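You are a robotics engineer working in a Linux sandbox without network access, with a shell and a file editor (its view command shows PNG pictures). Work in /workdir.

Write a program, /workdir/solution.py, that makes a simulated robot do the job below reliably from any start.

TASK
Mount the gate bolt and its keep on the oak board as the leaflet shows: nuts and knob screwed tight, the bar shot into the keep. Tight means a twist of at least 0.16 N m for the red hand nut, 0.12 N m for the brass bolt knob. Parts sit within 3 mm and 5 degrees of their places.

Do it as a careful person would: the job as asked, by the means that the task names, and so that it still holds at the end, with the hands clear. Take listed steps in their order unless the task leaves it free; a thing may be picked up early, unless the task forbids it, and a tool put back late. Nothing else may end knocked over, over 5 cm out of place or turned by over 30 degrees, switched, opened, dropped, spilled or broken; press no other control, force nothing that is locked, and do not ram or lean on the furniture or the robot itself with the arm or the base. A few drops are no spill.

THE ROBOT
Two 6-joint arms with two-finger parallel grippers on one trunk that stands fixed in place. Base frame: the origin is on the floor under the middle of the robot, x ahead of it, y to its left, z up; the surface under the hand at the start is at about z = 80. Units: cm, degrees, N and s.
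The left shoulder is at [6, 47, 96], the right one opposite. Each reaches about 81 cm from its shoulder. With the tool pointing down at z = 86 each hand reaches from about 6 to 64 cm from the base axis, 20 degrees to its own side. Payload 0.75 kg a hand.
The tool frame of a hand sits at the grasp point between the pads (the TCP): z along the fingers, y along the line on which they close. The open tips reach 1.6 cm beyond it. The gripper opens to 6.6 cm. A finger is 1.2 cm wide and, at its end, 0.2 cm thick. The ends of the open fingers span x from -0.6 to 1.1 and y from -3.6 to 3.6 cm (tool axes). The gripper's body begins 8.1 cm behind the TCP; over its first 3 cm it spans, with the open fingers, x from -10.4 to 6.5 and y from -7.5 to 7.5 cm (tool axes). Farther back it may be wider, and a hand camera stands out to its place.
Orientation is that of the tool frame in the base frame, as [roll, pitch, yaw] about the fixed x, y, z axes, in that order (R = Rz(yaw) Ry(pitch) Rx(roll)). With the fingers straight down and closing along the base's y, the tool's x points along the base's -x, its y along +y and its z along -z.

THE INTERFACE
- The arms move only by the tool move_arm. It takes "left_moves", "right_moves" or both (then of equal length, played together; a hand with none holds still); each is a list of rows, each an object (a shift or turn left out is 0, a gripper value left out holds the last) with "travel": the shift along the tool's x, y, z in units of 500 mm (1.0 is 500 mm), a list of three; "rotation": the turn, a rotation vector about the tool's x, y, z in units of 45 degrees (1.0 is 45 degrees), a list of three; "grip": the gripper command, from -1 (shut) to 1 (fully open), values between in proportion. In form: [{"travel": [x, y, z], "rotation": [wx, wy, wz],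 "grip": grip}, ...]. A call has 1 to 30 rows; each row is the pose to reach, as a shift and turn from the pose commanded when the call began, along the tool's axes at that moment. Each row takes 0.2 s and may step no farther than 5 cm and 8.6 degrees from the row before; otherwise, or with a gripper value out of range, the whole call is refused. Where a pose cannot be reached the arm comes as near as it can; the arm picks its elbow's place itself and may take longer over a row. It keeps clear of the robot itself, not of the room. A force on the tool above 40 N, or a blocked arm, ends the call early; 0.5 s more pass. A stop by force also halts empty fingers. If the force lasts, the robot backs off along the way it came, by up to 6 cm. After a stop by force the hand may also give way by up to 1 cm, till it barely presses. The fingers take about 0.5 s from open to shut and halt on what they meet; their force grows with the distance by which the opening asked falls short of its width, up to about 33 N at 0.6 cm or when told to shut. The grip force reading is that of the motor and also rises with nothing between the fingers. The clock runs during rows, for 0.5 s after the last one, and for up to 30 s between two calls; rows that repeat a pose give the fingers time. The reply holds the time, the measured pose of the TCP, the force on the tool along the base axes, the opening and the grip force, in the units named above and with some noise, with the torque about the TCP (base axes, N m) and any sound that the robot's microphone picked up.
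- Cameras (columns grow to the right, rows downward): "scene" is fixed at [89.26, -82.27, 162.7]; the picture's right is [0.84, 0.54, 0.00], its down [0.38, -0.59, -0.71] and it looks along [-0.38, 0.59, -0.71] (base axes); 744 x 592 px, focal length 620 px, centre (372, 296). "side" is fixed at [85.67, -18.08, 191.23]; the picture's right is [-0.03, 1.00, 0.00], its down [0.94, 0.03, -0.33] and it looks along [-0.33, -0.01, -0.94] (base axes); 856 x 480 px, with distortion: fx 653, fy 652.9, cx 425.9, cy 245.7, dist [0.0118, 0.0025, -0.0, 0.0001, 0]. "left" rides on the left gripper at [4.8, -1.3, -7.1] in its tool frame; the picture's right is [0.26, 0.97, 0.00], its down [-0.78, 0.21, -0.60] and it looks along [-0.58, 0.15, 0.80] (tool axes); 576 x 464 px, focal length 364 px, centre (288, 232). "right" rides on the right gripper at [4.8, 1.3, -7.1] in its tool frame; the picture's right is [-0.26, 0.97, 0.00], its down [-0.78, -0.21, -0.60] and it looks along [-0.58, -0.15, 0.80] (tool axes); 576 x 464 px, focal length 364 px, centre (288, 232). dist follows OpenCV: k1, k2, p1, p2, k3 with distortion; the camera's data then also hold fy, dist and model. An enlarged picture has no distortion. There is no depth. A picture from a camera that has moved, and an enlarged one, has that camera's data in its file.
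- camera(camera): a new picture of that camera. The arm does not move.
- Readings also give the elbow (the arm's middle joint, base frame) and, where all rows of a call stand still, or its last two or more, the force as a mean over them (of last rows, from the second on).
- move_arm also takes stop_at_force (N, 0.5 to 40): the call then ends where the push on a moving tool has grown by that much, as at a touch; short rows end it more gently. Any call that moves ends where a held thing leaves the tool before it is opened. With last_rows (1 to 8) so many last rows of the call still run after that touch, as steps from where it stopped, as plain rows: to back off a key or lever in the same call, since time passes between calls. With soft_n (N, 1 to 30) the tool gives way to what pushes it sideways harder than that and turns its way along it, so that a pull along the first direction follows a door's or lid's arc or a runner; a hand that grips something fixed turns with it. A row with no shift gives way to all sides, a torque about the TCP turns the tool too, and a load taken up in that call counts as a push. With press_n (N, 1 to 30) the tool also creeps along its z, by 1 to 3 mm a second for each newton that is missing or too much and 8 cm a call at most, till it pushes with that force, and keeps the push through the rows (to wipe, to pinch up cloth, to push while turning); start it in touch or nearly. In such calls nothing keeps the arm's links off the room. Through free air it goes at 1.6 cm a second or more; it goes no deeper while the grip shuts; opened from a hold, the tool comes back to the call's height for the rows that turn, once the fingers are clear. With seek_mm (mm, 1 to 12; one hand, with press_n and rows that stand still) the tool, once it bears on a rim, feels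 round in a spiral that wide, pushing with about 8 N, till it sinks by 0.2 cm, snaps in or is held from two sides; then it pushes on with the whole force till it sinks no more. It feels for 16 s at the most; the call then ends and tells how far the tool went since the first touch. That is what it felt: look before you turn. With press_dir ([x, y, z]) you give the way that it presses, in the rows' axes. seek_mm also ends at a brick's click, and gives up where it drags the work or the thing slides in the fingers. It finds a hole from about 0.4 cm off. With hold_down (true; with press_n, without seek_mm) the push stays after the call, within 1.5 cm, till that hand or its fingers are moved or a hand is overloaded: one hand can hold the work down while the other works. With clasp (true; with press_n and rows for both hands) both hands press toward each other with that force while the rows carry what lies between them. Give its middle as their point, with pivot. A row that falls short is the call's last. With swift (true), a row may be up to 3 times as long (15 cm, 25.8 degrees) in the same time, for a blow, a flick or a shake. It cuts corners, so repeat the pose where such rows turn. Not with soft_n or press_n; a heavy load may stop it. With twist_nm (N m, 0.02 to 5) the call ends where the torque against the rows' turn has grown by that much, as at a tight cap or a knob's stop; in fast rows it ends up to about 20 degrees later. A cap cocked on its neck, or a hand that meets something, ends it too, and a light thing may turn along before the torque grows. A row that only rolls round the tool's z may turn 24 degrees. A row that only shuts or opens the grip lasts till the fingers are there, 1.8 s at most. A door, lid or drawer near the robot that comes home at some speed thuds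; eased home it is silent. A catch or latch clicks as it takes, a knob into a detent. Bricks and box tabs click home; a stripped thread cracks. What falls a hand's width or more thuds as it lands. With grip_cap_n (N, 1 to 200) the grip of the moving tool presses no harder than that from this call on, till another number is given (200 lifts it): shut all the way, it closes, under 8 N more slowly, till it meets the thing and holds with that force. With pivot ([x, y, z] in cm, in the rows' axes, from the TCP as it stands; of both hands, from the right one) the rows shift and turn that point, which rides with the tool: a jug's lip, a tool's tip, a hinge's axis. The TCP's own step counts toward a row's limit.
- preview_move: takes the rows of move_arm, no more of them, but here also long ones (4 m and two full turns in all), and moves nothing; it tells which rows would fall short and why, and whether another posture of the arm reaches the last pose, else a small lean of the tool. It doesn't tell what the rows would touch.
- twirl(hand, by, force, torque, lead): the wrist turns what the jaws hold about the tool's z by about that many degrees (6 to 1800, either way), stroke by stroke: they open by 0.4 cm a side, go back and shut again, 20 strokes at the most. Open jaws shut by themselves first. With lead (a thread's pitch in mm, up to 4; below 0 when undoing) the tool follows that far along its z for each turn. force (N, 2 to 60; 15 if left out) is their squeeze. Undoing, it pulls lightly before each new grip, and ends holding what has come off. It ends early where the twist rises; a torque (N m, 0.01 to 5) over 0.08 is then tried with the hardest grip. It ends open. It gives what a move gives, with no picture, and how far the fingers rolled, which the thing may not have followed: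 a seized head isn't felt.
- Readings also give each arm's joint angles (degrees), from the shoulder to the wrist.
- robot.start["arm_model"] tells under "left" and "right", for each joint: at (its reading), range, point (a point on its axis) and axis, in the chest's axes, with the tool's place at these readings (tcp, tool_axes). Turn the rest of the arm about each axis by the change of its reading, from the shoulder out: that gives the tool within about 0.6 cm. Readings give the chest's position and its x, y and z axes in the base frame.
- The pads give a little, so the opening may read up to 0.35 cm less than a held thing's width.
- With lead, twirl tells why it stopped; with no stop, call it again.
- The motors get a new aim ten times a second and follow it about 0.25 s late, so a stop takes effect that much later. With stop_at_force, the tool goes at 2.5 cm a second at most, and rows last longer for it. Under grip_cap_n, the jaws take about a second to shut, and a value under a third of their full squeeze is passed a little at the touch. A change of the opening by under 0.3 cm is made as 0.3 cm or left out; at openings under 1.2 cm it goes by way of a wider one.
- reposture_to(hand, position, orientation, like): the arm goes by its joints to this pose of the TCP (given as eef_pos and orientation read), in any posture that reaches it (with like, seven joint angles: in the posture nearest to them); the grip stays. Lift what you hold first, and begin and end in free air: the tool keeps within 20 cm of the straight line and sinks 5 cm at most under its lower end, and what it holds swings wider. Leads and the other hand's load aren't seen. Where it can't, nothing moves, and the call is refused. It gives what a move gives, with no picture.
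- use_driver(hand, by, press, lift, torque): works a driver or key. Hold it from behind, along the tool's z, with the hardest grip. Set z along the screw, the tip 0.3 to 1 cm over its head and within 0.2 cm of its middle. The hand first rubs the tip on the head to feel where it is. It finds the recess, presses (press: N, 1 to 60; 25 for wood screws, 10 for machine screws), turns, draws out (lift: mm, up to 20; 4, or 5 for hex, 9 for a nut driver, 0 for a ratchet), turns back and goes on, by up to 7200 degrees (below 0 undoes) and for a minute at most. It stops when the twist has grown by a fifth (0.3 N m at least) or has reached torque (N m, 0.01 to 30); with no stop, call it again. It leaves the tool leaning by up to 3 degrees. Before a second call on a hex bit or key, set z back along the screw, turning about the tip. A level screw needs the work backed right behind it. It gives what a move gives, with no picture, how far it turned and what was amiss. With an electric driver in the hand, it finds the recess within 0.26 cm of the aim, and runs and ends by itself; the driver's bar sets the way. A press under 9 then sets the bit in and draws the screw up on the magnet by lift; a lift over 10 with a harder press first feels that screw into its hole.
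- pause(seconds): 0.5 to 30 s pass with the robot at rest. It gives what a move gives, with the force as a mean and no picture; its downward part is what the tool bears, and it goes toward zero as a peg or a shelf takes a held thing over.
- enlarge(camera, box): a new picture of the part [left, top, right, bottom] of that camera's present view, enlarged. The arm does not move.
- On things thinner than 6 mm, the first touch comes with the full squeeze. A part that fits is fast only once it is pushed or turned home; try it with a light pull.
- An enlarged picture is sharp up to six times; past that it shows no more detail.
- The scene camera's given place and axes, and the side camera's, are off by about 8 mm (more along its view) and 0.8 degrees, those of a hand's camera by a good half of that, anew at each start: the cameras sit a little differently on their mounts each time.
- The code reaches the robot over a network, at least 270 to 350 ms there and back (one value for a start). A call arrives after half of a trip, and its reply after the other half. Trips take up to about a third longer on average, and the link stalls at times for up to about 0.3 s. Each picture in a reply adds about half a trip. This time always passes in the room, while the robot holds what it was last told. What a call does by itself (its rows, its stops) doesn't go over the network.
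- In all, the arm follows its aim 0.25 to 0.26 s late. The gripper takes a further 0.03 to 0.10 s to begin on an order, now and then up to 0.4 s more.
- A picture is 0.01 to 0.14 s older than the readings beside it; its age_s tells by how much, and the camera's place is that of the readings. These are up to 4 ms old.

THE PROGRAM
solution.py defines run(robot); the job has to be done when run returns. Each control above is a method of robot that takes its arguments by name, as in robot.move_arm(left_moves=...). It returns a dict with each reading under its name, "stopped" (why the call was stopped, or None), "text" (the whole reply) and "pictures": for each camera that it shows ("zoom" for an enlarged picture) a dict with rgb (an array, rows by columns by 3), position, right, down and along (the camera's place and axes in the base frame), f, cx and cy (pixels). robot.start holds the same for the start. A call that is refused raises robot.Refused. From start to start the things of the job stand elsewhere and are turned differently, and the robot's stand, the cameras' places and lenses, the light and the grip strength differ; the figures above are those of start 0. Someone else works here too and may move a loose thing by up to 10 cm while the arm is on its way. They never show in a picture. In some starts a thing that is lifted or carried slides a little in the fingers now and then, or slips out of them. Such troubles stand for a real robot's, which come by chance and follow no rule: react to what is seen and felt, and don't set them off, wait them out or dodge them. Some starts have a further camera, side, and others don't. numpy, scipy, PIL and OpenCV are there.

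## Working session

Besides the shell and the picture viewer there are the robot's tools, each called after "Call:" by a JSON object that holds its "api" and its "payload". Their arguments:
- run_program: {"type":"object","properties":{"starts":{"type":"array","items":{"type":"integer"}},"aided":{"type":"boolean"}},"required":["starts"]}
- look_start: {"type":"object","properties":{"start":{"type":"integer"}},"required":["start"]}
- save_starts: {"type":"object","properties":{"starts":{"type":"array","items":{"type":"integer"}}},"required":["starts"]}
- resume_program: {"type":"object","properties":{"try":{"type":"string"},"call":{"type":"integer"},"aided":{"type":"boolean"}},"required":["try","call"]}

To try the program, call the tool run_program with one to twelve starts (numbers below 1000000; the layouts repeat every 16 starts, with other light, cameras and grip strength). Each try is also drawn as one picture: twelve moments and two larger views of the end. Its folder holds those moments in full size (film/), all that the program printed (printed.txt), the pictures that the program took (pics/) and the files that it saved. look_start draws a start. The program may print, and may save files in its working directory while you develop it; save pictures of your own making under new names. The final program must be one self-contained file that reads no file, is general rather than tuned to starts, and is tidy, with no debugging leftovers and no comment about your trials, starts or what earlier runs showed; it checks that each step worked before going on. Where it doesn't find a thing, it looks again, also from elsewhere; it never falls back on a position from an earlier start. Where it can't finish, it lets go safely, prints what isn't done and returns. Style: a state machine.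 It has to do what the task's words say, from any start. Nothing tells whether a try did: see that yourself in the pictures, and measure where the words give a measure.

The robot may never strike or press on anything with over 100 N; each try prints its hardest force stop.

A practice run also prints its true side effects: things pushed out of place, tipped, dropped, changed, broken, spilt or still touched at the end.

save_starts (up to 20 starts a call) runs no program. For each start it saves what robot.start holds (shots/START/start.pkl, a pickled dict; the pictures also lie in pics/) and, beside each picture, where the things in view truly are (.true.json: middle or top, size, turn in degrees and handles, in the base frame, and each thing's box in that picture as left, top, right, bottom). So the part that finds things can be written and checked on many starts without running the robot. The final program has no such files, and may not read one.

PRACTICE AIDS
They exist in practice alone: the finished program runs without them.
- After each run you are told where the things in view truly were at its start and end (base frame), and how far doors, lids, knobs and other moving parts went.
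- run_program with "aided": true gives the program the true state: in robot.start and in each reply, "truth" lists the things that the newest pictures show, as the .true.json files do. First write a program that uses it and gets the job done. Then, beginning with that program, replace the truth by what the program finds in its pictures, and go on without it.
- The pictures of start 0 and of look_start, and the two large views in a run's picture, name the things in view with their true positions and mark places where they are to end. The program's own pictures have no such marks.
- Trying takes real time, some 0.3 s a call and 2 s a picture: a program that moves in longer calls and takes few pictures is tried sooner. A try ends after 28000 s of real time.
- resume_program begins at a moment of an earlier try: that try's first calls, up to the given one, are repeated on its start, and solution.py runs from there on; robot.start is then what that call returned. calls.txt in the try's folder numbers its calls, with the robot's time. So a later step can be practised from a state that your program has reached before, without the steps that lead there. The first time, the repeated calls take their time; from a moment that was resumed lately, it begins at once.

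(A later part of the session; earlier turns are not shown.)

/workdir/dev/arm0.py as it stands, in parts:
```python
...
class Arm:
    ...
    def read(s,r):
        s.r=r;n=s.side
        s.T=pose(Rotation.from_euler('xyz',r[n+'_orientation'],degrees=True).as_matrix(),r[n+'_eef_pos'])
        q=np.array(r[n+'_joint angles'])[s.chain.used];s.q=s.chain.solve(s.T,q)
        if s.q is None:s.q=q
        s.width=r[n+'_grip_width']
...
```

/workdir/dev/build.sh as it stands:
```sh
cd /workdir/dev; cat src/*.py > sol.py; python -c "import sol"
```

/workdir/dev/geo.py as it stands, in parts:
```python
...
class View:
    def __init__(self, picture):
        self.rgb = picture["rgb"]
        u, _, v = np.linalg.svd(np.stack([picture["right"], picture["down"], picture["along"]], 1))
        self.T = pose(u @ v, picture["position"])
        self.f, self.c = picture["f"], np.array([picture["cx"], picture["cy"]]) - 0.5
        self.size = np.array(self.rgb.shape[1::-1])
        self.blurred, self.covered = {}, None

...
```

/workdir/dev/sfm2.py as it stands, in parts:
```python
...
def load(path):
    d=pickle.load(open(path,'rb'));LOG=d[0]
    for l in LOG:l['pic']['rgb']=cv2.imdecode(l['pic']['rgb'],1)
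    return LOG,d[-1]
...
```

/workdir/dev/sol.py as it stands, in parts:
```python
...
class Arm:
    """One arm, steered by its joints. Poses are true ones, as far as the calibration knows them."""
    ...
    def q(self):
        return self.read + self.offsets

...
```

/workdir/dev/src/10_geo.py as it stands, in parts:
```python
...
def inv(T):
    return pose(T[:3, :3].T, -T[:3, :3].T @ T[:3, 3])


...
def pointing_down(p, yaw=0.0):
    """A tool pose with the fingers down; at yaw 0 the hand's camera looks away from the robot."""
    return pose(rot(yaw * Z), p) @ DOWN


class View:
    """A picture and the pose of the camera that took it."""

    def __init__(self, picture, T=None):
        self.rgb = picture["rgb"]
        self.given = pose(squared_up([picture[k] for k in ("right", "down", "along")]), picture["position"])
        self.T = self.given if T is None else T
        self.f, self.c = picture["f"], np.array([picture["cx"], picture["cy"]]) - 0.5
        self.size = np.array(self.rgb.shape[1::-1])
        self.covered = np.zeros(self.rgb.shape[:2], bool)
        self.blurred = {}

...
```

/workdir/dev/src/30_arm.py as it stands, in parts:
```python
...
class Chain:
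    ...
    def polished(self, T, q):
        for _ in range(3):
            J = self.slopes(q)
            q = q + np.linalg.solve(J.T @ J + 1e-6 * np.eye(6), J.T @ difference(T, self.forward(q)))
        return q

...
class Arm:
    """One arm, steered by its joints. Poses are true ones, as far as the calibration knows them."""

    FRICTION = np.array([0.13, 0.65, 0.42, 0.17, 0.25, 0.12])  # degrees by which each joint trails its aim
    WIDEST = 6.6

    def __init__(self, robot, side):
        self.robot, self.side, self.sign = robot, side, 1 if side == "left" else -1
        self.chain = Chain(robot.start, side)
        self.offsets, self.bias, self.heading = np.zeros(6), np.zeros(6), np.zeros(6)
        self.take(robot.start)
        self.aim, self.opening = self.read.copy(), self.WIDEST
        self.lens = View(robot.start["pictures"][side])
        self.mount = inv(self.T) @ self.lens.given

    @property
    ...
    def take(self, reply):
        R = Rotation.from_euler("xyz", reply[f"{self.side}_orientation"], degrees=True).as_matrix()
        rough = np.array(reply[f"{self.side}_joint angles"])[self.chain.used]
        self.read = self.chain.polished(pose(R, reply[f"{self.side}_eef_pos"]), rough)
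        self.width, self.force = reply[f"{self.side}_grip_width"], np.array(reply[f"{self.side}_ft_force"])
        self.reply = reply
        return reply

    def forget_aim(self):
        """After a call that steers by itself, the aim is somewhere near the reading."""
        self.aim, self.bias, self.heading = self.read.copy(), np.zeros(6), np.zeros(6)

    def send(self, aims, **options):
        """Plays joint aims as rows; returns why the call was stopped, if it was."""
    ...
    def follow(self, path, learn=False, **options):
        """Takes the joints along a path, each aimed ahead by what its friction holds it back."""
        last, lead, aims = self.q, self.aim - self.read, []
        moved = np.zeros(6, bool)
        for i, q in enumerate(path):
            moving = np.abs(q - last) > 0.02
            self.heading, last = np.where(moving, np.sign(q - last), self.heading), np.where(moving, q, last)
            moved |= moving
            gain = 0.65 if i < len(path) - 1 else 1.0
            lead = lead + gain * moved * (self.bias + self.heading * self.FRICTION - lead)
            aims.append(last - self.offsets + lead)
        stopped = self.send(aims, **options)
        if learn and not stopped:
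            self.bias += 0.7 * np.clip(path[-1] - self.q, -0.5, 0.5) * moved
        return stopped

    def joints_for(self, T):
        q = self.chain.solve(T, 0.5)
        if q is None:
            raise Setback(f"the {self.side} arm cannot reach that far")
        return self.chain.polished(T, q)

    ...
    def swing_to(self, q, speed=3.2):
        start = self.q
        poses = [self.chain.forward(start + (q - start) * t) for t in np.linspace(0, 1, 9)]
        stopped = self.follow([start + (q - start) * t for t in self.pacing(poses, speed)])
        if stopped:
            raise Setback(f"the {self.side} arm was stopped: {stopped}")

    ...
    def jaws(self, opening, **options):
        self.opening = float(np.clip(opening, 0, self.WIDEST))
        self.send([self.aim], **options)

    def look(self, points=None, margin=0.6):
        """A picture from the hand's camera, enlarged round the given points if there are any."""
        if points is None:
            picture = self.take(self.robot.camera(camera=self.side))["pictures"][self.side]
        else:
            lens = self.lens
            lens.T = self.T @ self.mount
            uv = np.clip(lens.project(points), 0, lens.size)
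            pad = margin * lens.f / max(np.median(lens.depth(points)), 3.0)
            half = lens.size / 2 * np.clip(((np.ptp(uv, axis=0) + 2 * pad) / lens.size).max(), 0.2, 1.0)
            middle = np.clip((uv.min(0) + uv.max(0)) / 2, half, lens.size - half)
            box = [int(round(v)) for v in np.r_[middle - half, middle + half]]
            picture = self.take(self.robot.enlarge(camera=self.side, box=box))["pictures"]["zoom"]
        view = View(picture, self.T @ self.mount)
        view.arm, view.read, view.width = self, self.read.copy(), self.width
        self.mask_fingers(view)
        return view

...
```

Call:
{"api": "run_program", "payload": {"starts": [17,20,29], "aided": true}}

```text
start 17: the program ran to its end; ended at 12 s after 6 calls; force stops 0; side effects: none; picture: runs/008_start17/film.png
truly, at the start (base frame, cm): bolt plate middle [36.4, 18.7, 82.7], turned -153.0 degrees; bolt keep middle [41.5, -8.7, 81.5], turned 2.0 degrees; square steel bar middle [27.0, 12.5, 82.3], turned -90.0 degrees; red hand nut middle [32.4, 4.6, 82.3], turned 17.0 degrees; red hand nut middle [20.4, -3.4, 81.4], turned 113.0 degrees; red hand nut middle [29.7, -4.8, 82.3], turned -20.0 degrees; brass bolt knob middle [27.0, -15.6, 81.2], turned -15.0 degrees; oak sample board middle [35.0, -25.0, 82.4], turned -90.0 degrees; gate bolt parts board middle [32.0, 5.5, 80.9], turned -90.0 degrees; twenty-two millimetre spanner middle [48.8, -13.9, 80.4], turned -88.0 degrees; twenty-four millimetre spanner middle [49.6, -41.5, 80.5], turned 91.0 degrees; blue padlock shackle middle [57.5, 12.5, 80.6], slid to 0.95 (shut 0.0, open 0.9); small padlock shackle middle [64.6, -23.2, 85.2], slid to 0.8 (shut 0.0, open 0.8); small padlock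 middle [64.6, -23.2, 81.6], turned 145.0 degrees; blue padlock middle [61.3, 14.2, 80.9], turned -65.0 degrees
truly, at the end (base frame, cm): bolt plate middle [36.4, 18.7, 82.7], turned -153.0 degrees; bolt keep middle [41.5, -8.7, 81.5], turned 2.0 degrees; square steel bar middle [27.0, 12.5, 82.3], turned -90.0 degrees; red hand nut middle [32.4, 4.6, 82.3], turned 17.0 degrees; red hand nut middle [20.4, -3.4, 81.4], turned 113.0 degrees; red hand nut middle [29.7, -4.8, 82.3], turned -20.0 degrees; brass bolt knob middle [27.0, -15.6, 81.2], turned -15.0 degrees; oak sample board middle [35.0, -25.0, 82.4], turned -90.0 degrees; gate bolt parts board middle [32.0, 5.5, 80.9], turned -90.0 degrees
truly, parts that move: blue padlock shackle slides from 0 (shut) to 9 (open) mm: 9.5 at the start, 9.5 to 9.5 on the way, 9.5 at the end; small padlock shackle slides from 0 (shut) to 8 (open) mm: 8 at the start, 8 to 8 on the way, 8 at the end
Traceback (most recent call last):
  File "/workdir/dev/rec.py", line 27, in run
    try:f(R)
        ~^^^
  File "solution.py", line 6, in run
    (A,L),views=setup(R)
                ~~~~~^^^
  File "/workdir/dev/expl.py", line 13, in setup
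    views.append(a.look())
                 ~~~~~~^^
  File "/workdir/dev/sol.py", line 620, in look
    picture = self.take(self.robot.camera(camera=self.side))["pictures"][self.side]
              ~~~~~~~~~^^^^^^^^^^^^^^^^^^^^^^^^^^^^^^^^^^^^^
  File "/workdir/dev/sol.py", line 511, in take
    R = Rotation.from_euler("xyz", reply[f"{self.side}_orientation"], degrees=True).as_matrix()
                                   ~~~~~^^^^^^^^^^^^^^^^^^^^^^^^^^^^
KeyError: 'right_orientation'

start 20: the program ran to its end; ended at 12 s after 6 calls; force stops 0; side effects: none; picture: runs/008_start20/film.png
truly, at the start (base frame, cm): bolt plate middle [54.4, 12.5, 81.5], turned -111.0 degrees; bolt keep middle [54.6, -18.8, 81.0], turned -85.0 degrees; square steel bar middle [30.4, 9.0, 80.6], turned 94.0 degrees; red hand nut middle [45.2, -1.3, 82.3], turned -47.0 degrees; red hand nut middle [31.2, -7.7, 81.4], turned 12.0 degrees; red hand nut middle [53.8, -0.7, 81.4], turned 85.0 degrees; brass bolt knob middle [32.3, -13.4, 81.2], turned 23.0 degrees; oak sample board middle [45.0, -30.0, 82.4], turned -90.0 degrees; gate bolt parts board middle [42.0, 0.5, 80.9], turned -90.0 degrees; twenty-two millimetre spanner middle [58.8, -18.9, 80.4], turned -88.0 degrees; twenty-four millimetre spanner middle [59.6, -46.5, 80.5], turned 91.0 degrees; small padlock shackle middle [74.6, -28.2, 85.2], slid to 0.8 (shut 0.0, open 0.8); small padlock middle [74.6, -28.2, 81.6], turned 145.0 degrees
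truly, at the end (base frame, cm): bolt plate middle [54.4, 12.5, 81.5], turned -111.0 degrees; bolt keep middle [54.6, -18.8, 81.0], turned -85.0 degrees; square steel bar middle [30.4, 9.0, 80.6], turned 94.0 degrees; red hand nut middle [45.2, -1.3, 82.3], turned -47.0 degrees; red hand nut middle [31.2, -7.7, 81.4], turned 12.0 degrees; red hand nut middle [53.8, -0.7, 81.4], turned 85.0 degrees; brass bolt knob middle [32.3, -13.4, 81.2], turned 23.0 degrees; oak sample board middle [45.0, -30.0, 82.4], turned -90.0 degrees
truly, parts that move: small padlock shackle slides from 0 (shut) to 8 (open) mm: 8 at the start, 8 to 8 on the way, 8 at the end
Traceback (most recent call last):
  File "/workdir/dev/rec.py", line 27, in run
    try:f(R)
        ~^^^
  File "solution.py", line 6, in run
    (A,L),views=setup(R)
                ~~~~~^^^
  File "/workdir/dev/expl.py", line 13, in setup
    views.append(a.look())
                 ~~~~~~^^
  File "/workdir/dev/sol.py", line 620, in look
    picture = self.take(self.robot.camera(camera=self.side))["pictures"][self.side]
              ~~~~~~~~~^^^^^^^^^^^^^^^^^^^^^^^^^^^^^^^^^^^^^
  File "/workdir/dev/sol.py", line 511, in take
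    R = Rotation.from_euler("xyz", reply[f"{self.side}_orientation"], degrees=True).as_matrix()
                                   ~~~~~^^^^^^^^^^^^^^^^^^^^^^^^^^^^
KeyError: 'right_orientation'

start 29: the program ran to its end; ended at 11 s after 6 calls; force stops 0; side effects: none; picture: runs/008_start29/film.png
truly, at the start (base frame, cm): bolt plate middle [50.6, 18.9, 82.4], turned 95.0 degrees; bolt keep middle [37.0, -7.2, 81.9], turned -136.0 degrees; square steel bar middle [35.6, 22.6, 81.5], turned 68.0 degrees; red hand nut middle [42.6, 6.5, 82.3], turned 7.0 degrees; red hand nut middle [42.6, -9.1, 82.3], turned 89.0 degrees; red hand nut middle [30.8, -1.8, 81.4], turned -3.0 degrees; brass bolt knob middle [34.5, 4.5, 81.2], turned 20.0 degrees; gate bolt parts board middle [44.0, 7.3, 80.9], turned -90.0 degrees; oak sample board middle [45.0, -25.0, 82.4], turned -90.0 degrees; blue padlock shackle middle [67.5, 12.5, 80.6], slid to 0.95 (shut 0.0, open 0.9); twenty-two millimetre spanner middle [58.8, -13.9, 80.4], turned -88.0 degrees; blue padlock middle [71.3, 14.2, 80.9], turned -65.0 degrees
truly, at the end (base frame, cm): bolt plate middle [50.6, 18.9, 82.4], turned 95.0 degrees; bolt keep middle [37.0, -7.2, 81.9], turned -136.0 degrees; square steel bar middle [35.6, 22.6, 81.5], turned 68.0 degrees; red hand nut middle [42.6, 6.5, 82.3], turned 7.0 degrees; red hand nut middle [42.6, -9.1, 82.3], turned 89.0 degrees; red hand nut middle [30.8, -1.8, 81.4], turned -3.0 degrees; brass bolt knob middle [34.5, 4.5, 81.2], turned 20.0 degrees; oak sample board middle [45.0, -25.0, 82.4], turned -90.0 degrees
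truly, parts that move: blue padlock shackle slides from 0 (shut) to 9 (open) mm: 9.5 at the start, 9.5 to 9.5 on the way, 9.5 at the end
Traceback (most recent call last):
  File "/workdir/dev/rec.py", line 27, in run
    try:f(R)
        ~^^^
  File "solution.py", line 6, in run
    (A,L),views=setup(R)
                ~~~~~^^^
  File "/workdir/dev/expl.py", line 13, in setup
    views.append(a.look())
                 ~~~~~~^^
  File "/workdir/dev/sol.py", line 620, in look
    picture = self.take(self.robot.camera(camera=self.side))["pictures"][self.side]
              ~~~~~~~~~^^^^^^^^^^^^^^^^^^^^^^^^^^^^^^^^^^^^^
  File "/workdir/dev/sol.py", line 511, in take
    R = Rotation.from_euler("xyz", reply[f"{self.side}_orientation"], degrees=True).as_matrix()
                                   ~~~~~^^^^^^^^^^^^^^^^^^^^^^^^^^^^
KeyError: 'right_orientation'
```

```bash
cd /workdir; cat > /tmp/k.py <<'E'
import sys;sys.path.insert(0,'/workdir/dev')
import pickle,numpy as np
np.set_printoptions(precision=3,suppress=True,linewidth=200)
for r in(16,17):
    LOG=pickle.load(open(f'runs/007_start{r}/log.pkl','rb'))[0]
    for i in(2,3,4,10,11,12,16,17,18,19):
        l=LOG[i];print(i,l['read'][l['cam']+'_eef_pos'],l['read'][l['cam']+'_orientation'],l['pic']['position'],l['pic']['along'])
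E
python /tmp/k.py
```

```text
2 [32.95, -8.12, 106.13] [-179.6, -0.1, 179.9] [ 28.16  -6.82 113.13] [ 0.575 -0.157 -0.803]
3 [33.08, -7.87, 106.08] [179.8, 0.3, 179.9] [ 28.23  -6.66 113.05] [ 0.581 -0.15  -0.8  ]
4 [33.06, -7.94, 106.04] [179.9, 0.2, 179.9] [ 28.23  -6.72 113.05] [ 0.579 -0.152 -0.801]
10 [33.14, 7.97, 105.97] [179.6, 0.0, -180.0] [ 28.32   6.59 113.04] [ 0.577  0.157 -0.802]
11 [33.14, 7.79, 105.97] [-180.0, 0.0, -180.0] [ 28.32   6.5  113.05] [ 0.576  0.153 -0.803]
12 [33.19, 7.81, 105.96] [-180.0, 0.1, -180.0] [ 28.37   6.49 113.05] [ 0.578  0.154 -0.802]
16 [40.27, 26.42, 93.71] [-179.9, 0.3, 90.0] [ 39.08  31.24 100.77] [ 0.151 -0.582 -0.799]
17 [40.27, 26.42, 93.71] [-179.9, 0.3, 90.0] [ 39.09  31.23 100.78] [ 0.151 -0.582 -0.799]
18 [40.2, 26.47, 87.07] [-179.8, 0.2, 89.9] [38.97 31.25 94.13] [ 0.148 -0.58  -0.801]
19 [40.2, 26.47, 87.07] [-179.8, 0.2, 89.9] [38.96 31.26 94.13] [ 0.148 -0.58  -0.801]
2 [33.12, -7.91, 105.9] [-179.7, 0.2, -179.9] [ 28.32  -6.65 112.92] [ 0.579 -0.155 -0.8  ]
3 [33.09, -7.82, 105.96] [-179.9, 0.1, -179.9] [ 28.32  -6.57 112.97] [ 0.578 -0.151 -0.802]
4 [33.1, -7.81, 105.96] [-180.0, -0.1, -179.9] [ 28.34  -6.56 112.99] [ 0.576 -0.15  -0.803]
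10 [33.01, 8.05, 105.98] [179.9, -0.2, -179.9] [ 28.28   6.72 113.08] [ 0.574  0.156 -0.804]
11 [33.02, 7.92, 105.99] [-179.8, -0.2, -179.9] [ 28.25   6.66 113.08] [ 0.574  0.151 -0.805]
12 [33.06, 7.88, 105.97] [-179.8, -0.2, -179.9] [ 28.29   6.61 113.06] [ 0.574  0.152 -0.804]
16 [36.48, 18.78, 93.65] [179.9, -0.1, -152.8] [ 32.88  15.41 100.73] [ 0.443  0.4   -0.802]
17 [36.48, 18.78, 93.65] [179.9, -0.1, -152.8] [ 32.89  15.4  100.74] [ 0.443  0.4   -0.802]
18 [36.55, 18.64, 87.29] [-179.8, 0.0, -153.0] [32.85 15.32 94.32] [ 0.446  0.397 -0.802]
19 [36.55, 18.64, 87.29] [-179.8, 0.0, -153.0] [32.84 15.32 94.3 ] [ 0.446  0.397 -0.802]
```

```bash
cd /workdir; cp solution.py /tmp/exp1.py; cat > solution.py <<'E'
import sys;sys.path.insert(0,'/workdir/dev')
from expl import *
@recorded
def run(R):
    A=Arm(R,'right');A.swing_to(A.joints_for(pointing_down([30,-8,110])));A.swing_to(A.joints_for(pointing_down([36,-8,100])))
    q0=A.q.copy();k=0
    for mode in('none','keep','drop'):
        for d in(1,-1):
            g=q0+d*np.array([1,1,-1,1,1,1])*1.5;s=A.q;path=[s+(g-s)*t for t in(.15,.35,.55,.75,.9,1)]
            if mode=='none':A.send(path)
            else:A.follow(path)
            o=[(A.q-g)*d*[1,1,-1,1,1,1]]
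            if mode=='drop':A.aim0=A.aim;A.send([g]);o.append((A.q-g)*d*[1,1,-1,1,1,1])
            for n in(1,1,20):A.send([A.aim]*n);o.append((A.q-g)*d*[1,1,-1,1,1,1])
            A.take(R.pause(seconds=5));o.append((A.q-g)*d*[1,1,-1,1,1,1])
            A.jaws(4+d);o.append((A.q-g)*d*[1,1,-1,1,1,1])
            print(mode,d);print((np.array(o).T*100).astype(int).tolist())
E
```

```text
(no output)
```

Call:
{"api": "run_program", "payload": {"starts": [17]}}

```text
start 17: the program ran to its end; ended at 105 s after 40 calls; force stops 0; side effects: none; picture: runs/009_start17/film.png
truly, at the start (base frame, cm): bolt plate middle [36.4, 18.7, 82.7], turned -153.0 degrees; bolt keep middle [41.5, -8.7, 81.5], turned 2.0 degrees; square steel bar middle [27.0, 12.5, 82.3], turned -90.0 degrees; red hand nut middle [32.4, 4.6, 82.3], turned 17.0 degrees; red hand nut middle [20.4, -3.4, 81.4], turned 113.0 degrees; red hand nut middle [29.7, -4.8, 82.3], turned -20.0 degrees; brass bolt knob middle [27.0, -15.6, 81.2], turned -15.0 degrees; oak sample board middle [35.0, -25.0, 82.4], turned -90.0 degrees; gate bolt parts board middle [32.0, 5.5, 80.9], turned -90.0 degrees; twenty-two millimetre spanner middle [48.8, -13.9, 80.4], turned -88.0 degrees; twenty-four millimetre spanner middle [49.6, -41.5, 80.5], turned 91.0 degrees; blue padlock shackle middle [57.5, 12.5, 80.6], slid to 0.95 (shut 0.0, open 0.9); small padlock shackle middle [64.6, -23.2, 85.2], slid to 0.8 (shut 0.0, open 0.8); small padlock middle [64.6, -23.2, 81.6], turned 145.0 degrees; blue padlock middle [61.3, 14.2, 80.9], turned -65.0 degrees
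truly, at the end (base frame, cm): bolt plate middle [36.4, 18.7, 82.7], turned -153.0 degrees; bolt keep middle [41.5, -8.7, 81.5], turned 2.0 degrees; square steel bar middle [27.0, 12.5, 82.3], turned -90.0 degrees; red hand nut middle [32.4, 4.6, 82.3], turned 17.0 degrees; red hand nut middle [20.4, -3.4, 81.4], turned 113.0 degrees; red hand nut middle [29.7, -4.8, 82.3], turned -20.0 degrees; brass bolt knob middle [27.0, -15.6, 81.2], turned -15.0 degrees; twenty-two millimetre spanner middle [48.8, -13.9, 80.4], turned -88.0 degrees; oak sample board middle [35.0, -25.0, 82.4], turned -90.0 degrees; gate bolt parts board middle [32.0, 5.5, 80.9], turned -90.0 degrees; small padlock shackle middle [64.6, -23.2, 85.2], slid to 0.8 (shut 0.0, open 0.8); small padlock middle [64.6, -23.2, 81.6], turned 145.0 degrees; blue padlock shackle middle [57.5, 12.5, 80.6], slid to 0.95 (shut 0.0, open 0.9); blue padlock middle [61.3, 14.2, 80.9], turned -65.0 degrees; twenty-four millimetre spanner middle [49.6, -41.5, 80.5], turned 91.0 degrees; seventeen millimetre spanner middle [72.1, -14.3, 80.3], turned -109.0 degrees
truly, parts that move: blue padlock shackle slides from 0 (shut) to 9 (open) mm: 9.5 at the start, 9.5 to 9.5 on the way, 9.5 at the end; small padlock shackle slides from 0 (shut) to 8 (open) mm: 8 at the start, 8 to 8 on the way, 8 at the end
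none 1
[[-10, -9, -8, -6, -4, -5], [-34, -32, -30, -24, -18, -13], [-34, -31, -31, -12, -4, -2], [-22, -22, -22, -22, -21, 0], [-19, -18, -20, -7, -5, -5], [-8, -8, -7, -5, -3, -3]]
none -1
[[-22, -20, -23, -18, -19, -12], [-148, -148, -141, -128, -117, -117], [-66, -69, -59, -48, -49, -54], [1, 1, 9, 3, 11, -2], [-48, -52, -43, -37, -42, -45], [-44, -43, -46, -41, -42, -35]]
keep 1
[[4, 4, 5, 9, 12, 12], [28, 31, 35, 42, 46, 61], [14, 21, 28, 37, 43, 67], [-14, -14, -14, -14, -14, -2], [7, 11, 14, 17, 18, 61], [15, 15, 16, 20, 23, 24]]
keep -1
[[-5, -4, -1, -2, 2, 0], [-109, -107, -99, -81, -69, -70], [-62, -61, -51, -34, -33, -13], [18, 18, 12, 20, 13, 16], [-56, -57, -48, -41, -45, 3], [2, 3, 6, 5, 10, 7]]
drop 1
[[4, 5, 3, 4, 5, 3, 5], [48, 51, 44, 42, 47, 37, 38], [45, 45, 28, 23, 28, 12, 39], [-20, -14, -8, -8, -14, -8, -18], [27, 15, -3, -5, 1, -11, 45], [25, 26, 24, 24, 26, 24, 26]]
drop -1
[[-6, -6, -6, -6, -6, -3, 0], [-81, -85, -82, -82, -66, -60, -62], [-19, -19, -14, -16, 1, 3, -12], [13, 1, 1, 1, 2, 2, 7], [-19, 0, 1, 0, 16, 12, -24], [0, 0, 0, 0, 1, 3, 6]]
```

```bash
cd /workdir; python - <<'E'
import pickle,numpy as np
np.set_printoptions(precision=2,suppress=True,linewidth=200)
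L=pickle.load(open('runs/009_start17/log.pkl','rb'))
for i,(n,kw,r,t) in enumerate(L):
    if i<2 or 8<i<15 or 20<i<27:continue
    print(i,n[:4],len(kw.get('right_moves',[])),r['clock'],r['right_eef_pos'],r['right_orientation'],np.array(r['right_joint angles'])[[0,1,3,4,5,6]],r['right_ft_force'],r['right_moment'])
print(L[-1][2]['text'])
E
```

```text
2 move 6 4.2 [36.1, -7.95, 99.71] [-179.9, -0.2, -180.0] [52.4 28.1 61.9  0.1 90.3 52.3] [0.9, -0.2, 3.5] [-0.16, 0.05, -0.03]
3 move 6 6.3 [34.79, -6.95, 99.33] [-179.6, -2.0, 180.0] [53.7 29.2 60.7  1.4 91.6 53.7] [-7.1, -9.7, -2.8] [0.15, -0.17, -0.03]
4 move 1 7.4 [34.79, -6.94, 99.33] [-179.6, -2.0, 180.0] [53.7 29.2 60.7  1.4 91.6 53.7] [-6.1, -8.6, -2.8] [0.06, -0.15, 0.0]
5 move 1 8.5 [34.79, -6.93, 99.31] [-179.6, -2.0, 180.0] [53.7 29.3 60.6  1.4 91.6 53.7] [-6.8, -9.9, -3.0] [0.14, -0.16, 0.02]
6 move 20 13.4 [34.79, -6.9, 99.36] [-179.6, -2.0, 180.0] [53.8 29.4 60.5  1.4 91.7 53.7] [-5.6, -7.5, -2.2] [0.09, -0.14, -0.01]
7 paus 0 19.2 [34.79, -6.87, 99.35] [-179.6, -2.0, 180.0] [53.8 29.4 60.4  1.4 91.7 53.7] [-4.5, -4.5, -0.9] [0.06, -0.09, -0.01]
8 move 1 20.6 [34.74, -6.82, 99.31] [-179.7, -2.2, -180.0] [53.8 29.4 60.4  1.6 91.7 53.7] [-2.8, -2.9, -0.6] [-0.01, 0.05, 0.01]
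15 move 6 39.0 [34.73, -6.77, 99.04] [-179.3, -2.3, 179.9] [53.9 29.9 60.2  1.5 91.9 54. ] [-7.0, -10.1, -3.2] [0.1, -0.19, 0.01]
16 move 1 40.1 [34.74, -6.76, 99.05] [-179.3, -2.3, 179.9] [53.9 29.9 60.2  1.5 91.9 54. ] [-6.9, -9.2, -3.0] [0.15, -0.13, 0.02]
17 move 1 41.2 [34.74, -6.74, 99.05] [-179.3, -2.3, 179.9] [53.9 29.9 60.1  1.5 91.9 54. ] [-6.3, -8.8, -1.7] [0.14, -0.17, 0.03]
18 move 20 46.1 [34.73, -6.7, 99.04] [-179.3, -2.3, 179.9] [53.9 30.  60.   1.5 91.9 54. ] [-5.2, -6.0, -2.5] [0.07, -0.14, 0.03]
19 paus 0 52.0 [34.72, -6.67, 99.03] [-179.3, -2.3, 179.9] [53.9 30.1 59.9  1.5 92.  54. ] [-3.5, -5.1, -2.1] [0.04, -0.1, 0.03]
20 move 1 53.3 [34.65, -6.69, 99.03] [-179.1, -2.6, 179.9] [53.9 30.2 59.7  1.7 92.4 54. ] [-5.2, -6.9, -1.6] [0.03, 0.07, 0.04]
27 move 6 71.7 [34.78, -6.74, 99.03] [-179.2, -2.3, 179.8] [53.9 30.1 59.9  1.4 92.  54. ] [-5.1, -9.3, -2.9] [0.06, -0.17, -0.04]
28 move 1 72.8 [34.78, -6.69, 99.0] [-179.3, -2.3, 179.8] [53.9 30.1 59.9  1.5 91.9 54. ] [4.1, 5.7, 1.7] [-0.17, 0.03, 0.02]
29 move 1 73.8 [34.78, -6.69, 98.97] [-179.4, -2.3, 179.8] [53.9 30.1 60.   1.5 91.8 54. ] [5.0, 6.6, 2.8] [-0.22, 0.04, -0.04]
30 move 1 74.9 [34.77, -6.69, 98.96] [-179.4, -2.3, 179.8] [53.9 30.1 60.   1.5 91.8 54. ] [4.7, 5.8, 1.4] [-0.19, 0.05, 0.01]
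31 move 20 79.8 [34.77, -6.7, 98.94] [-179.3, -2.3, 179.8] [53.9 30.  60.1  1.5 91.8 54. ] [3.3, 1.4, 0.4] [-0.07, -0.03, -0.04]
32 paus 0 85.7 [34.76, -6.71, 98.95] [-179.4, -2.3, 179.8] [53.9 30.  60.2  1.6 91.7 54. ] [0.6, 1.9, -0.2] [-0.05, 0.0, -0.02]
33 move 1 87.0 [34.71, -6.8, 99.09] [-179.1, -2.4, 179.8] [53.9 30.  59.9  1.5 92.3 54. ] [-5.4, -7.6, -3.5] [0.19, -0.11, -0.04]
34 move 6 89.0 [37.48, -9.11, 99.62] [-179.4, 1.5, -179.9] [50.9 27.4 63.1 -1.5 89.  50.8] [8.3, 10.0, 0.1] [0.0, 0.11, -0.04]
35 move 1 90.1 [37.49, -9.03, 99.59] [-179.6, 1.5, -179.9] [50.9 27.4 63.2 -1.4 88.7 50.8] [6.5, 8.7, 0.8] [-0.17, 0.03, 0.01]
36 move 1 91.2 [37.48, -9.04, 99.59] [-179.6, 1.5, -179.9] [50.9 27.4 63.3 -1.4 88.7 50.8] [6.8, 8.4, 2.1] [-0.13, 0.06, -0.01]
37 move 1 92.3 [37.48, -9.04, 99.6] [-179.6, 1.5, -179.9] [50.9 27.4 63.3 -1.4 88.7 50.8] [4.7, 6.9, 1.7] [-0.15, 0.08, 0.02]
38 move 20 97.2 [37.48, -9.06, 99.64] [-179.7, 1.6, -179.9] [50.9 27.3 63.3 -1.4 88.7 50.8] [4.0, 5.6, 2.0] [-0.15, 0.04, 0.01]
39 paus 0 103.0 [37.48, -9.09, 99.68] [-179.7, 1.6, -179.9] [50.8 27.2 63.4 -1.4 88.6 50.8] [3.3, 4.9, 0.8] [-0.12, 0.0, -0.03]
40 move 1 104.3 [37.47, -9.17, 99.75] [-179.5, 1.5, -179.9] [50.8 27.2 63.3 -1.5 88.9 50.8] [-3.0, -3.5, -4.0] [0.2, -0.06, 0.02]
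clock: 104.3
left_eef_pos: [27.79, 7.65, 106.77]
left_orientation: [179.3, -0.8, 179.8]
left_ft_force: [0.3, -0.5, 0.4]
left_mean force: [-0.17, 0.13, 0.1]
left_moment: [-0.01, -0.01, 0.01]
left_grip_width: 6.61
left_finger_force: 0.1
left_joint angles: [60.9, 19.6, 0.0, 61.8, 0.4, 99.6, 60.6]
left_elbow: [13.57, 33.29, 122.3]
right_eef_pos: [37.47, -9.17, 99.75]
right_orientation: [-179.5, 1.5, -179.9]
right_ft_force: [-3.0, -3.5, -4.0]
right_mean force: [-1.2, -0.99, -2.63]
right_moment: [0.2, -0.06, 0.02]
right_grip_width: 3.01
right_finger_force: 0.1
right_joint angles: [50.8, 27.2, 0.0, 63.3, -1.5, 88.9, 50.8]
right_elbow: [17.99, -32.29, 119.99]
right joints allow a turn about the tool's z of: [120.0, -220.0]
chest position: [-0.01, 0.01, 96.01]
chest axes: [[1.0, 0.0, 0.0], [0.0, 1.0, 0.0], [0.0, 0.0, 1.0]]
```

```bash
cd /workdir; cat > solution.py <<'E'
import sys;sys.path.insert(0,'/workdir/dev')
from expl import *
@recorded
def run(R):
    A=Arm(R,'right');A.swing_to(A.joints_for(pointing_down([30,-8,110])));A.swing_to(A.joints_for(pointing_down([36,-8,100])))
    q0=A.read.copy();u=np.array([1,1,-1,1,1,1])
    def p(t):print(t,((A.read-A.aim)*100).astype(int),A.force)
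    def alt(n):
        for i in range(n):
            for d in(-1,1):
                g=q0+d*u*1.5;s=A.aim;A.send([s+(g-s)*t for t in(.15,.35,.55,.75,.9,1)]);p(f'mv{d:+d}')
    alt(3)
    for w in(5,3,5):A.jaws(w);p('jaws')
    A.send([A.aim]);p('hold')
    alt(2)
    for w in(3,5,3):A.opening=w;A.send([A.aim]*4);p('jaws4')
    alt(1)
    for w in(5,3,5):A.opening=w;A.send([A.aim+.01,A.aim,A.aim+.01,A.aim]);p('jawsmv')
    alt(1)
    for i in range(3):A.send([A.aim+.01,A.aim,A.aim+.01,A.aim]);p('tiny')
    alt(1)
E
```

```text
(no output)
```

Call:
{"api": "run_program", "payload": {"starts": [17], "aided": true}}

```text
start 17: the program ran to its end; ended at 59 s after 31 calls; force stops 0; side effects: none; picture: runs/010_start17/film.png
truly, at the start (base frame, cm): bolt plate middle [36.4, 18.7, 82.7], turned -153.0 degrees; bolt keep middle [41.5, -8.7, 81.5], turned 2.0 degrees; square steel bar middle [27.0, 12.5, 82.3], turned -90.0 degrees; red hand nut middle [32.4, 4.6, 82.3], turned 17.0 degrees; red hand nut middle [20.4, -3.4, 81.4], turned 113.0 degrees; red hand nut middle [29.7, -4.8, 82.3], turned -20.0 degrees; brass bolt knob middle [27.0, -15.6, 81.2], turned -15.0 degrees; oak sample board middle [35.0, -25.0, 82.4], turned -90.0 degrees; gate bolt parts board middle [32.0, 5.5, 80.9], turned -90.0 degrees; twenty-two millimetre spanner middle [48.8, -13.9, 80.4], turned -88.0 degrees; twenty-four millimetre spanner middle [49.6, -41.5, 80.5], turned 91.0 degrees; blue padlock shackle middle [57.5, 12.5, 80.6], slid to 0.95 (shut 0.0, open 0.9); small padlock shackle middle [64.6, -23.2, 85.2], slid to 0.8 (shut 0.0, open 0.8); small padlock middle [64.6, -23.2, 81.6], turned 145.0 degrees; blue padlock middle [61.3, 14.2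, 80.9], turned -65.0 degrees
truly, at the end (base frame, cm): bolt plate middle [36.4, 18.7, 82.7], turned -153.0 degrees; bolt keep middle [41.5, -8.7, 81.5], turned 2.0 degrees; square steel bar middle [27.0, 12.5, 82.3], turned -90.0 degrees; red hand nut middle [32.4, 4.6, 82.3], turned 17.0 degrees; red hand nut middle [20.4, -3.4, 81.4], turned 113.0 degrees; red hand nut middle [29.7, -4.8, 82.3], turned -20.0 degrees; brass bolt knob middle [27.0, -15.6, 81.2], turned -15.0 degrees; gate bolt parts board middle [32.0, 5.5, 80.9], turned -90.0 degrees; twenty-two millimetre spanner middle [48.8, -13.9, 80.4], turned -88.0 degrees; oak sample board middle [35.0, -25.0, 82.4], turned -90.0 degrees; blue padlock shackle middle [57.5, 12.5, 80.6], slid to 0.95 (shut 0.0, open 0.9); small padlock shackle middle [64.6, -23.2, 85.2], slid to 0.8 (shut 0.0, open 0.8); small padlock middle [64.6, -23.2, 81.6], turned 145.0 degrees; blue padlock middle [61.3, 14.2, 80.9], turned -65.0 degrees; blue padlock key middle [63.2, 15.1, 80.9], turned -65.0 degrees; twenty-four millimetre spanner middle [49.6, -41.5, 80.5], turned 91.0 degrees
truly, parts that move: blue padlock shackle slides from 0 (shut) to 9 (open) mm: 9.5 at the start, 9.5 to 9.5 on the way, 9.5 at the end; small padlock shackle slides from 0 (shut) to 8 (open) mm: 8 at the start, 8 to 8 on the way, 8 at the end
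mv-1 [ 11 144 -46  10  16   5] [ 8.3 10.8  1.9]
mv+1 [-12 -12  -3 -19  10   9] [-6.8 -8.7 -2.7]
mv-1 [ 14 144 -51   4  29   7] [ 9.9 12.3  2.3]
mv+1 [ -8 -36  24 -35  -6   2] [-5.8 -8.3 -2.2]
mv-1 [  7 162 -82  19  54   0] [ 9.  11.5  2.6]
mv+1 [-15 -19   2 -19  10  -4] [ -7.3 -10.2  -2.8]
jaws [ -5 -13  -5 -19  13   6] [-6.4 -9.3 -3.2]
jaws [ -6 -14  -5  -5  11   5] [-6.1 -8.5 -2.2]
jaws [ -4  -9 -12 -19  16   7] [-6.3 -8.2 -2.4]
hold [ -3  -7 -15 -19  17   8] [-5.9 -8.4 -2.2]
mv-1 [ 20 160 -81   5  57   3] [ 7.6 10.4  1. ]
mv+1 [-13 -20  11 -13  -3 -12] [-7.4 -9.9 -3.3]
mv-1 [ 13 160 -95   5  71   5] [ 9.  11.1  2. ]
mv+1 [-11 -24   3 -21   0   0] [-5.8 -7.9 -2.3]
jaws4 [ -4 -22   2 -21   0   6] [-6.3 -8.1 -2.9]
jaws4 [ -4 -15  -5  -7  -1   7] [-6.9 -8.1 -2.4]
jaws4 [ -1  -8 -16 -21   5   9] [-5.9 -8.1 -2.2]
mv-1 [  4 167 -87  19  55 -13] [ 9.1 11.9  0.9]
mv+1 [  0 -26  21 -49 -10   0] [-6.3 -8.5 -1.8]
jawsmv [ -3 -27  23 -21 -16  -2] [-4.3 -6.1 -1.3]
jawsmv [  0 -29  23  -7 -16   2] [-4.3 -5.1 -0.9]
jawsmv [  0 -17   6 -13  -2   1] [-5.1 -8.6 -2.8]
mv-1 [  7 155 -74  11  47  20] [ 9.  12.5  2.2]
mv+1 [-12 -17   9 -11   8 -11] [-6.  -9.6 -3.2]
tiny [-11  -6 -10 -11  17 -10] [-6.6 -9.1 -2.6]
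tiny [-11   0 -19 -11  21  -9] [-7.  -7.8 -3.1]
tiny [-13  -5 -11  -5   9 -11] [-6.1 -7.3 -2. ]
mv-1 [ 10 145 -54  11  37  12] [ 9.2 12.1  2.1]
mv+1 [-10  -1 -23 -33  20   0] [-7.7 -9.7 -3.1]
```

```bash
cd /workdir; python - <<'E'
p='dev/src/30_arm.py';s=open(p).read()
s=s.replace('''        self.mount = inv(self.T) @ self.lens.given
''','''        self.mount = self.given_mount = inv(self.T) @ self.lens.given
''')
s=s.replace('self.take(self.robot.camera(camera=self.side))["pictures"]','self.robot.camera(camera=self.side)["pictures"]').replace('self.take(self.robot.enlarge(camera=self.side, box=box))["pictures"]','self.robot.enlarge(camera=self.side, box=box)["pictures"]')
s=s.replace('''        view = View(picture, self.T @ self.mount)
        view.arm, view.read, view.width = self, self.read.copy(), self.width
''','''        view = View(picture)
        self.read = self.chain.polished(view.given @ inv(self.given_mount), self.read)
        view.T, view.arm, view.read, view.width = self.T @ self.mount, self, self.read, self.width
''')
s=s.replace('''            self.bias += 0.7 * np.clip(path[-1] - self.q, -0.5, 0.5) * moved
''','''            self.aim = self.aim - 0.5 * np.clip(path[-1] - self.q, -0.8, 0.8) * moved
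''')
s=s.replace("(self.bias + self.heading * self.FRICTION - lead)","(self.heading * self.FRICTION - lead)")
s=s.replace("self.offsets, self.bias, self.heading = np.zeros(6), np.zeros(6), np.zeros(6)","self.offsets, self.heading = np.zeros(6), np.zeros(6)")
s=s.replace("self.aim, self.bias, self.heading = self.read.copy(), np.zeros(6), np.zeros(6)","self.aim, self.heading = self.read.copy(), np.zeros(6)")
s=s.replace("[0.13, 0.65, 0.42, 0.17, 0.25, 0.12]","[0.12, 0.75, 0.38, 0.17, 0.22, 0.1]")
open(p,'w').write(s)
p='dev/src/10_geo.py';s=open(p).read()
s=s.replace("def __init__(self, picture, T=None):","def __init__(self, picture):").replace("self.T = self.given if T is None else T","self.T = self.given")
open(p,'w').write(s)
E
bash dev/build.sh; cp /tmp/exp1.py solution.py
```

```text
(no output)
```

Call:
{"api": "run_program", "payload": {"starts": [17,29], "aided": true}}

```text
start 17: the program ran to its end; ended at 415 s after 94 calls; force stops 0; side effects: none; picture: runs/011_start17/film.png
truly, at the start (base frame, cm): bolt plate middle [36.4, 18.7, 82.7], turned -153.0 degrees; bolt keep middle [41.5, -8.7, 81.5], turned 2.0 degrees; square steel bar middle [27.0, 12.5, 82.3], turned -90.0 degrees; red hand nut middle [32.4, 4.6, 82.3], turned 17.0 degrees; red hand nut middle [20.4, -3.4, 81.4], turned 113.0 degrees; red hand nut middle [29.7, -4.8, 82.3], turned -20.0 degrees; brass bolt knob middle [27.0, -15.6, 81.2], turned -15.0 degrees; oak sample board middle [35.0, -25.0, 82.4], turned -90.0 degrees; gate bolt parts board middle [32.0, 5.5, 80.9], turned -90.0 degrees; twenty-two millimetre spanner middle [48.8, -13.9, 80.4], turned -88.0 degrees; twenty-four millimetre spanner middle [49.6, -41.5, 80.5], turned 91.0 degrees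; blue padlock shackle middle [57.5, 12.5, 80.6], slid to 0.95 (shut 0.0, open 0.9); small padlock shackle middle [64.6, -23.2, 85.2], slid to 0.8 (shut 0.0, open 0.8); small padlock middle [64.6, -23.2, 81.6], turned 145.0 degrees; blue padlock middle [61.3, 14.2, 80.9], turned -65.0 degrees
truly, at the end (base frame, cm): bolt plate middle [36.4, 18.7, 82.7], turned -153.0 degrees; bolt keep middle [41.5, -8.7, 81.5], turned 2.0 degrees; square steel bar middle [27.0, 12.5, 82.3], turned -90.0 degrees; red hand nut middle [32.4, 4.6, 82.3], turned 17.0 degrees; red hand nut middle [37.8, -21.7, 85.6], turned 137.0 degrees; red hand nut middle [29.7, -4.8, 82.3], turned -20.0 degrees; brass bolt knob middle [27.0, -15.6, 81.2], turned -15.0 degrees; oak sample board middle [35.7, -24.7, 82.4], turned -92.0 degrees; twenty-two millimetre spanner middle [48.8, -13.9, 80.4], turned -88.0 degrees; twenty-four millimetre spanner middle [49.6, -41.5, 80.5], turned 91.0 degrees; small padlock shackle middle [64.6, -23.2, 85.2], slid to 0.8 (shut 0.0, open 0.8); small padlock middle [64.6, -23.2, 81.6], turned 145.0 degrees; gate bolt parts board middle [32.0, 5.5, 80.9], turned -90.0 degrees; seventeen millimetre spanner middle [72.1, -14.3, 80.3], turned -109.0 degrees; big padlock shackle middle [66.2, -48.4, 86.2], slid to 1.05 (shut 0.0, open 1.1); big padlock middle [66.3, -48.5, 81.9], turned -82.0 degrees
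truly, parts that move: blue padlock shackle slides from 0 (shut) to 9 (open) mm: 9.5 at the start, 9.5 to 9.5 on the way, 9.5 at the end; small padlock shackle slides from 0 (shut) to 8 (open) mm: 8 at the start, 8 to 8 on the way, 8 at the end; vice jaw slides from 0 (shut) to 80 (open) mm: -0 at the start, -0 to -0 on the way, -0 at the end; vice screw bar turns from 0 (shut) to 200 (open) degrees: -0 at the start, -0 to -0 on the way, -0 at the end; big padlock shackle slides from 0 (shut) to 11 (open) mm: 10.5 at the start, 10.5 to 10.5 on the way, 10.5 at the end
.42   0.77  -1.18] 0.0 [0.2  0.2  0.15 0.3  0.3  0.3 ]
2.2 0.02587585235972576 [ 0.    0.03  0.46 -0.55 -0.3   0.12] [-2.4 -2.2  1.1]
1.7 0.07582105611995765 [-0.07  0.02  0.08  0.43  0.01  0.02] [-2.7 -2.2 -0.4]
[([37.1, -22.1, 86.5], 133.0, 2)] [ 36.77 -22.53  85.08] [ 36.67 -22.45  83.46]
1.3 [ 0.04 -0.08  0.05 -0.05 -0.14 -0.07] [ 0.3 -0.2  4.3] 2.27
1.0 [ 0.02 -0.07  0.01 -0.06 -0.14 -0.17] [1.4 1.1 7.2] 2.27
0.7 [ 0.   -0.07 -0.28 -0.06 -0.14 -0.17] [-0.2  1.  13.4] 2.27
0.4 [-0.03 -0.08 -0.57 -0.37  0.18 -0.16] [-1.7 -0.9 18.1] 2.27
[([37.0, -22.0, 85.9], 131.0, 0)]
clock: 204.1 ; left_eef_pos: [14.7, 30.54, 113.08] ; left_orientation: [-179.5, 0.6, 179.9] ; left_ft_force: [0.6, -0.3, -0.7] ; left_mean force: [0.27, 0.11, -0.04] ; left_moment: [0.01, -0.01, 0.0] ; left_grip_width: 6.61 ; left_finger_force: 0.1 ; left_joint angles: [62.4, -31.3, 0.0, 105.2, -0.3, 105.4, 62.3] ; left_elbow: [1.2, 56.3, 124.71] t 67.19999999999999 [ 37.2   15.72 104.69   2.7   60.25 143.91] [-0.08  0.23  4.69] 6.61
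[([37.2, -21.9, 85.8], 144.0, 0)]
clock: 266.1 ; left_eef_pos: [14.7, 30.54, 113.09] ; left_orientation: [-179.5, 0.6, 180.0] ; left_ft_force: [-0.5, -0.4, 0.1] ; left_mean force: [0.04, 0.09, -0.07] ; left_moment: [0.01, -0.02, -0.04] ; left_grip_width: 6.61 ; left_finger_force: 0.1 ; left_joint angles: [62.5, -31.3, 0.0, 105.2, -0.3, 105.4, 62.3] ; left_elbow: [1.2, 56.3, 124.7 t 62.00000000000003 [ 37.21  18.48 104.76   2.97  57.7  162.78] [-0.34  0.55  2.73] 6.59
[([37.4, -21.9, 85.8], 91.0, 0)]
clock: 336.8 ; left_eef_pos: [14.7, 30.54, 113.09] ; left_orientation: [-179.5, 0.6, 180.0] ; left_ft_force: [0.3, 1.0, 0.2] ; left_mean force: [0.14, 0.06, 0.17] ; left_moment: [-0.01, 0.0, 0.0] ; left_grip_width: 6.61 ; left_finger_force: 0.1 ; left_joint angles: [62.5, -31.3, 0.0, 105.2, -0.3, 105.4, 62.3] ; left_elbow: [1.2, 56.3, 124.71] ; rig t 70.69999999999999 [ 37.27  20.43 103.33   3.77  58.63 161.72] [-0.7   0.59  1.99] 6.59
[([37.7, -21.7, 85.7], -45.0, 0)]
clock: 411.1 ; left_eef_pos: [14.7, 30.54, 113.09] ; left_orientation: [-179.5, 0.6, 180.0] ; left_ft_force: [0.2, -0.3, -0.2] ; left_mean force: [0.11, 0.13, -0.1] ; left_moment: [-0.05, -0.02, -0.02] ; left_grip_width: 6.61 ; left_finger_force: 0.2 ; left_joint angles: [62.5, -31.3, 0.0, 105.2, -0.3, 105.4, 62.3] ; left_elbow: [1.2, 56.3, 124.7 t 74.30000000000001 [ 36.44  19.17 105.33   4.17  57.74 154.02] [0.1  0.29 2.03] 6.61
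[([37.8, -21.7, 85.6], 137.0, 0)]
[([37.8, -21.7, 85.6], 137.0, 0)]

start 29: the program ran to its end; ended at 131 s after 83 calls; force stops 0; side effects: none; picture: runs/011_start29/film.png
truly, at the start (base frame, cm): bolt plate middle [50.6, 18.9, 82.4], turned 95.0 degrees; bolt keep middle [37.0, -7.2, 81.9], turned -136.0 degrees; square steel bar middle [35.6, 22.6, 81.5], turned 68.0 degrees; red hand nut middle [42.6, 6.5, 82.3], turned 7.0 degrees; red hand nut middle [42.6, -9.1, 82.3], turned 89.0 degrees; red hand nut middle [30.8, -1.8, 81.4], turned -3.0 degrees; brass bolt knob middle [34.5, 4.5, 81.2], turned 20.0 degrees; gate bolt parts board middle [44.0, 7.3, 80.9], turned -90.0 degrees; oak sample board middle [45.0, -25.0, 82.4], turned -90.0 degrees; blue padlock shackle middle [67.5, 12.5, 80.6], slid to 0.95 (shut 0.0, open 0.9); twenty-two millimetre spanner middle [58.8, -13.9, 80.4], turned -88.0 degrees; blue padlock middle [71.3, 14.2, 80.9], turned -65.0 degrees
truly, at the end (base frame, cm): bolt plate middle [50.6, 18.9, 82.4], turned 95.0 degrees; bolt keep middle [37.0, -7.2, 81.9], turned -136.0 degrees; square steel bar middle [35.6, 22.6, 81.5], turned 68.0 degrees; red hand nut middle [42.6, 6.5, 82.3], turned 7.0 degrees; red hand nut middle [42.6, -9.1, 82.3], turned 89.0 degrees; red hand nut middle [31.0, -4.0, 81.2], turned 44.0 degrees; brass bolt knob middle [34.5, 4.5, 81.2], turned 20.0 degrees; oak sample board middle [45.0, -25.0, 82.4], turned -90.0 degrees; twenty-two millimetre spanner middle [58.8, -13.9, 80.4], turned -88.0 degrees; twenty-four millimetre spanner middle [59.6, -41.5, 80.5], turned 91.0 degrees; small padlock shackle middle [74.6, -23.2, 85.2], slid to 0.8 (shut 0.0, open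 0.8); small padlock middle [74.6, -23.2, 81.6], turned 145.0 degrees; gate bolt parts board middle [44.0, 7.3, 80.9], turned -90.0 degrees; seventeen millimetre spanner middle [82.1, -14.3, 80.3], turned -109.0 degrees; big padlock shackle middle [76.2, -48.4, 86.2], slid to 1.05 (shut 0.0, open 1.1); big padlock middle [76.3, -48.5, 81.9], turned -82.0 degrees
truly, parts that move: blue padlock shackle slides from 0 (shut) to 9 (open) mm: 9.5 at the start, 9.5 to 9.5 on the way, 9.5 at the end; small padlock shackle slides from 0 (shut) to 8 (open) mm: 8 at the start, 8 to 8 on the way, 8 at the end; vice jaw slides from 0 (shut) to 80 (open) mm: -0 at the start, -0 to -0 on the way, -0 at the end; vice screw bar turns from 0 (shut) to 200 (open) degrees: -0 at the start, -0 to -0 on the way, -0 at the end; big padlock shackle slides from 0 (shut) to 11 (open) mm: 10.5 at the start, 10.5 to 10.5 on the way, 10.5 at the end
mount True [ 5.61  1.24 -7.83]
mount True [ 5.09 -1.49 -7.64]
matches [300, 427] [array([-0.13,  0.01, -0.15, -0.64,  1.18, -3.22]), array([ 0.63,  0.02,  0.03, -1.64, -0.67,  1.74])]
nut [30.63 -2.02 80.11  0.73 -0.07] 0.81 [0.01 0.02 0.03 0.43 0.31 0.01] [30.8 -1.8 81.4]
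nut [30.3  -2.12 80.18  0.49 -0.37] 0.11 [0.02 0.02 0.04 0.41 0.44 0.01] [30.8 -1.8 81.4]
0.20963498139589662 [-0.16 -0.13 -0.6  -0.44  0.26 -0.15]
grip 0.0 18.9
held [-0.5  -0.07  2.28  1.45 -1.16] [-0.5  -0.07  2.28  1.45 -1.16] 0.0 [0.3  0.1  0.3  3.   3.   0.01] [([31.0, -4.0, 81.2], 44.0, 90)] [29.95 -2.66 85.23]
oak [ 44.84 -25.43  83.5   -0.57  -0.94] 0.66 [0.   0.   0.01 0.11 0.08 0.04]
oak [ 44.87 -25.42  83.49  -0.56  -0.81] 0.7 [0.02 0.02 0.11 0.28 0.29 0.3 ]
2.2 0.07768887298844197 [ 0.08  0.01  0.77  1.05 -0.98 -0.03] [ 0.  -0.3 -6.7]
1.7 0.010638749426709596 [-0.01  0.    0.13 -0.07 -0.07 -0.14] [12.3  7.2 -1.8]
[([42.6, -9.1, 82.3], 89.0, 0)] [ 46.85 -22.3   85.15] [ 46.85 -22.26  83.55]
1.3 [ 0.07  0.03  0.06 -0.03  0.15 -0.05] [-4.5 -2.4  1.2] 0.0
1.0 [-0.07 -0.06 -0.02 -0.07 -0.07  0.05] [-5.5 -3.1  0.6] 0.0
0.7 [-0.05 -0.01  0.07 -0.09  0.34  0.04] [2.9 1.5 5.1] 0.0
0.4 [-0.1  -0.03 -0.23 -0.09  0.34  0.04] [-5.4 -3.9  1.9] 0.0
[([42.6, -9.1, 82.3], 89.0, 0)]
   [80] twirl stopped: the jaws are shut, and hold nothing
clock: 127.4 ; left_eef_pos: [14.86, 30.5, 113.03] ; left_orientation: [-179.8, 0.9, -180.0] ; left_ft_force: [0.1, -0.4, 0.2] ; left_mean force: [0.5, -0.44, 0.41] ; left_moment: [0.0, 0.02, -0.03] ; left_grip_width: 6.54 ; left_finger_force: 0.0 ; left_joint angles: [62.5, -31.0, 0.0, 105.0, -0.7, 105.4, 62.2] ; left_elbow: [1.2, 56.2, 124.81] ;  t 2.9000000000000057 [31.64 30.26 84.3  -0.59 65.89 11.86] [ 0.   -0.38  2.91] 0.0
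[([42.6, -9.1, 82.3], 89.0, 0)]
[([42.6, -9.1, 82.3], 89.0, 0)]
```

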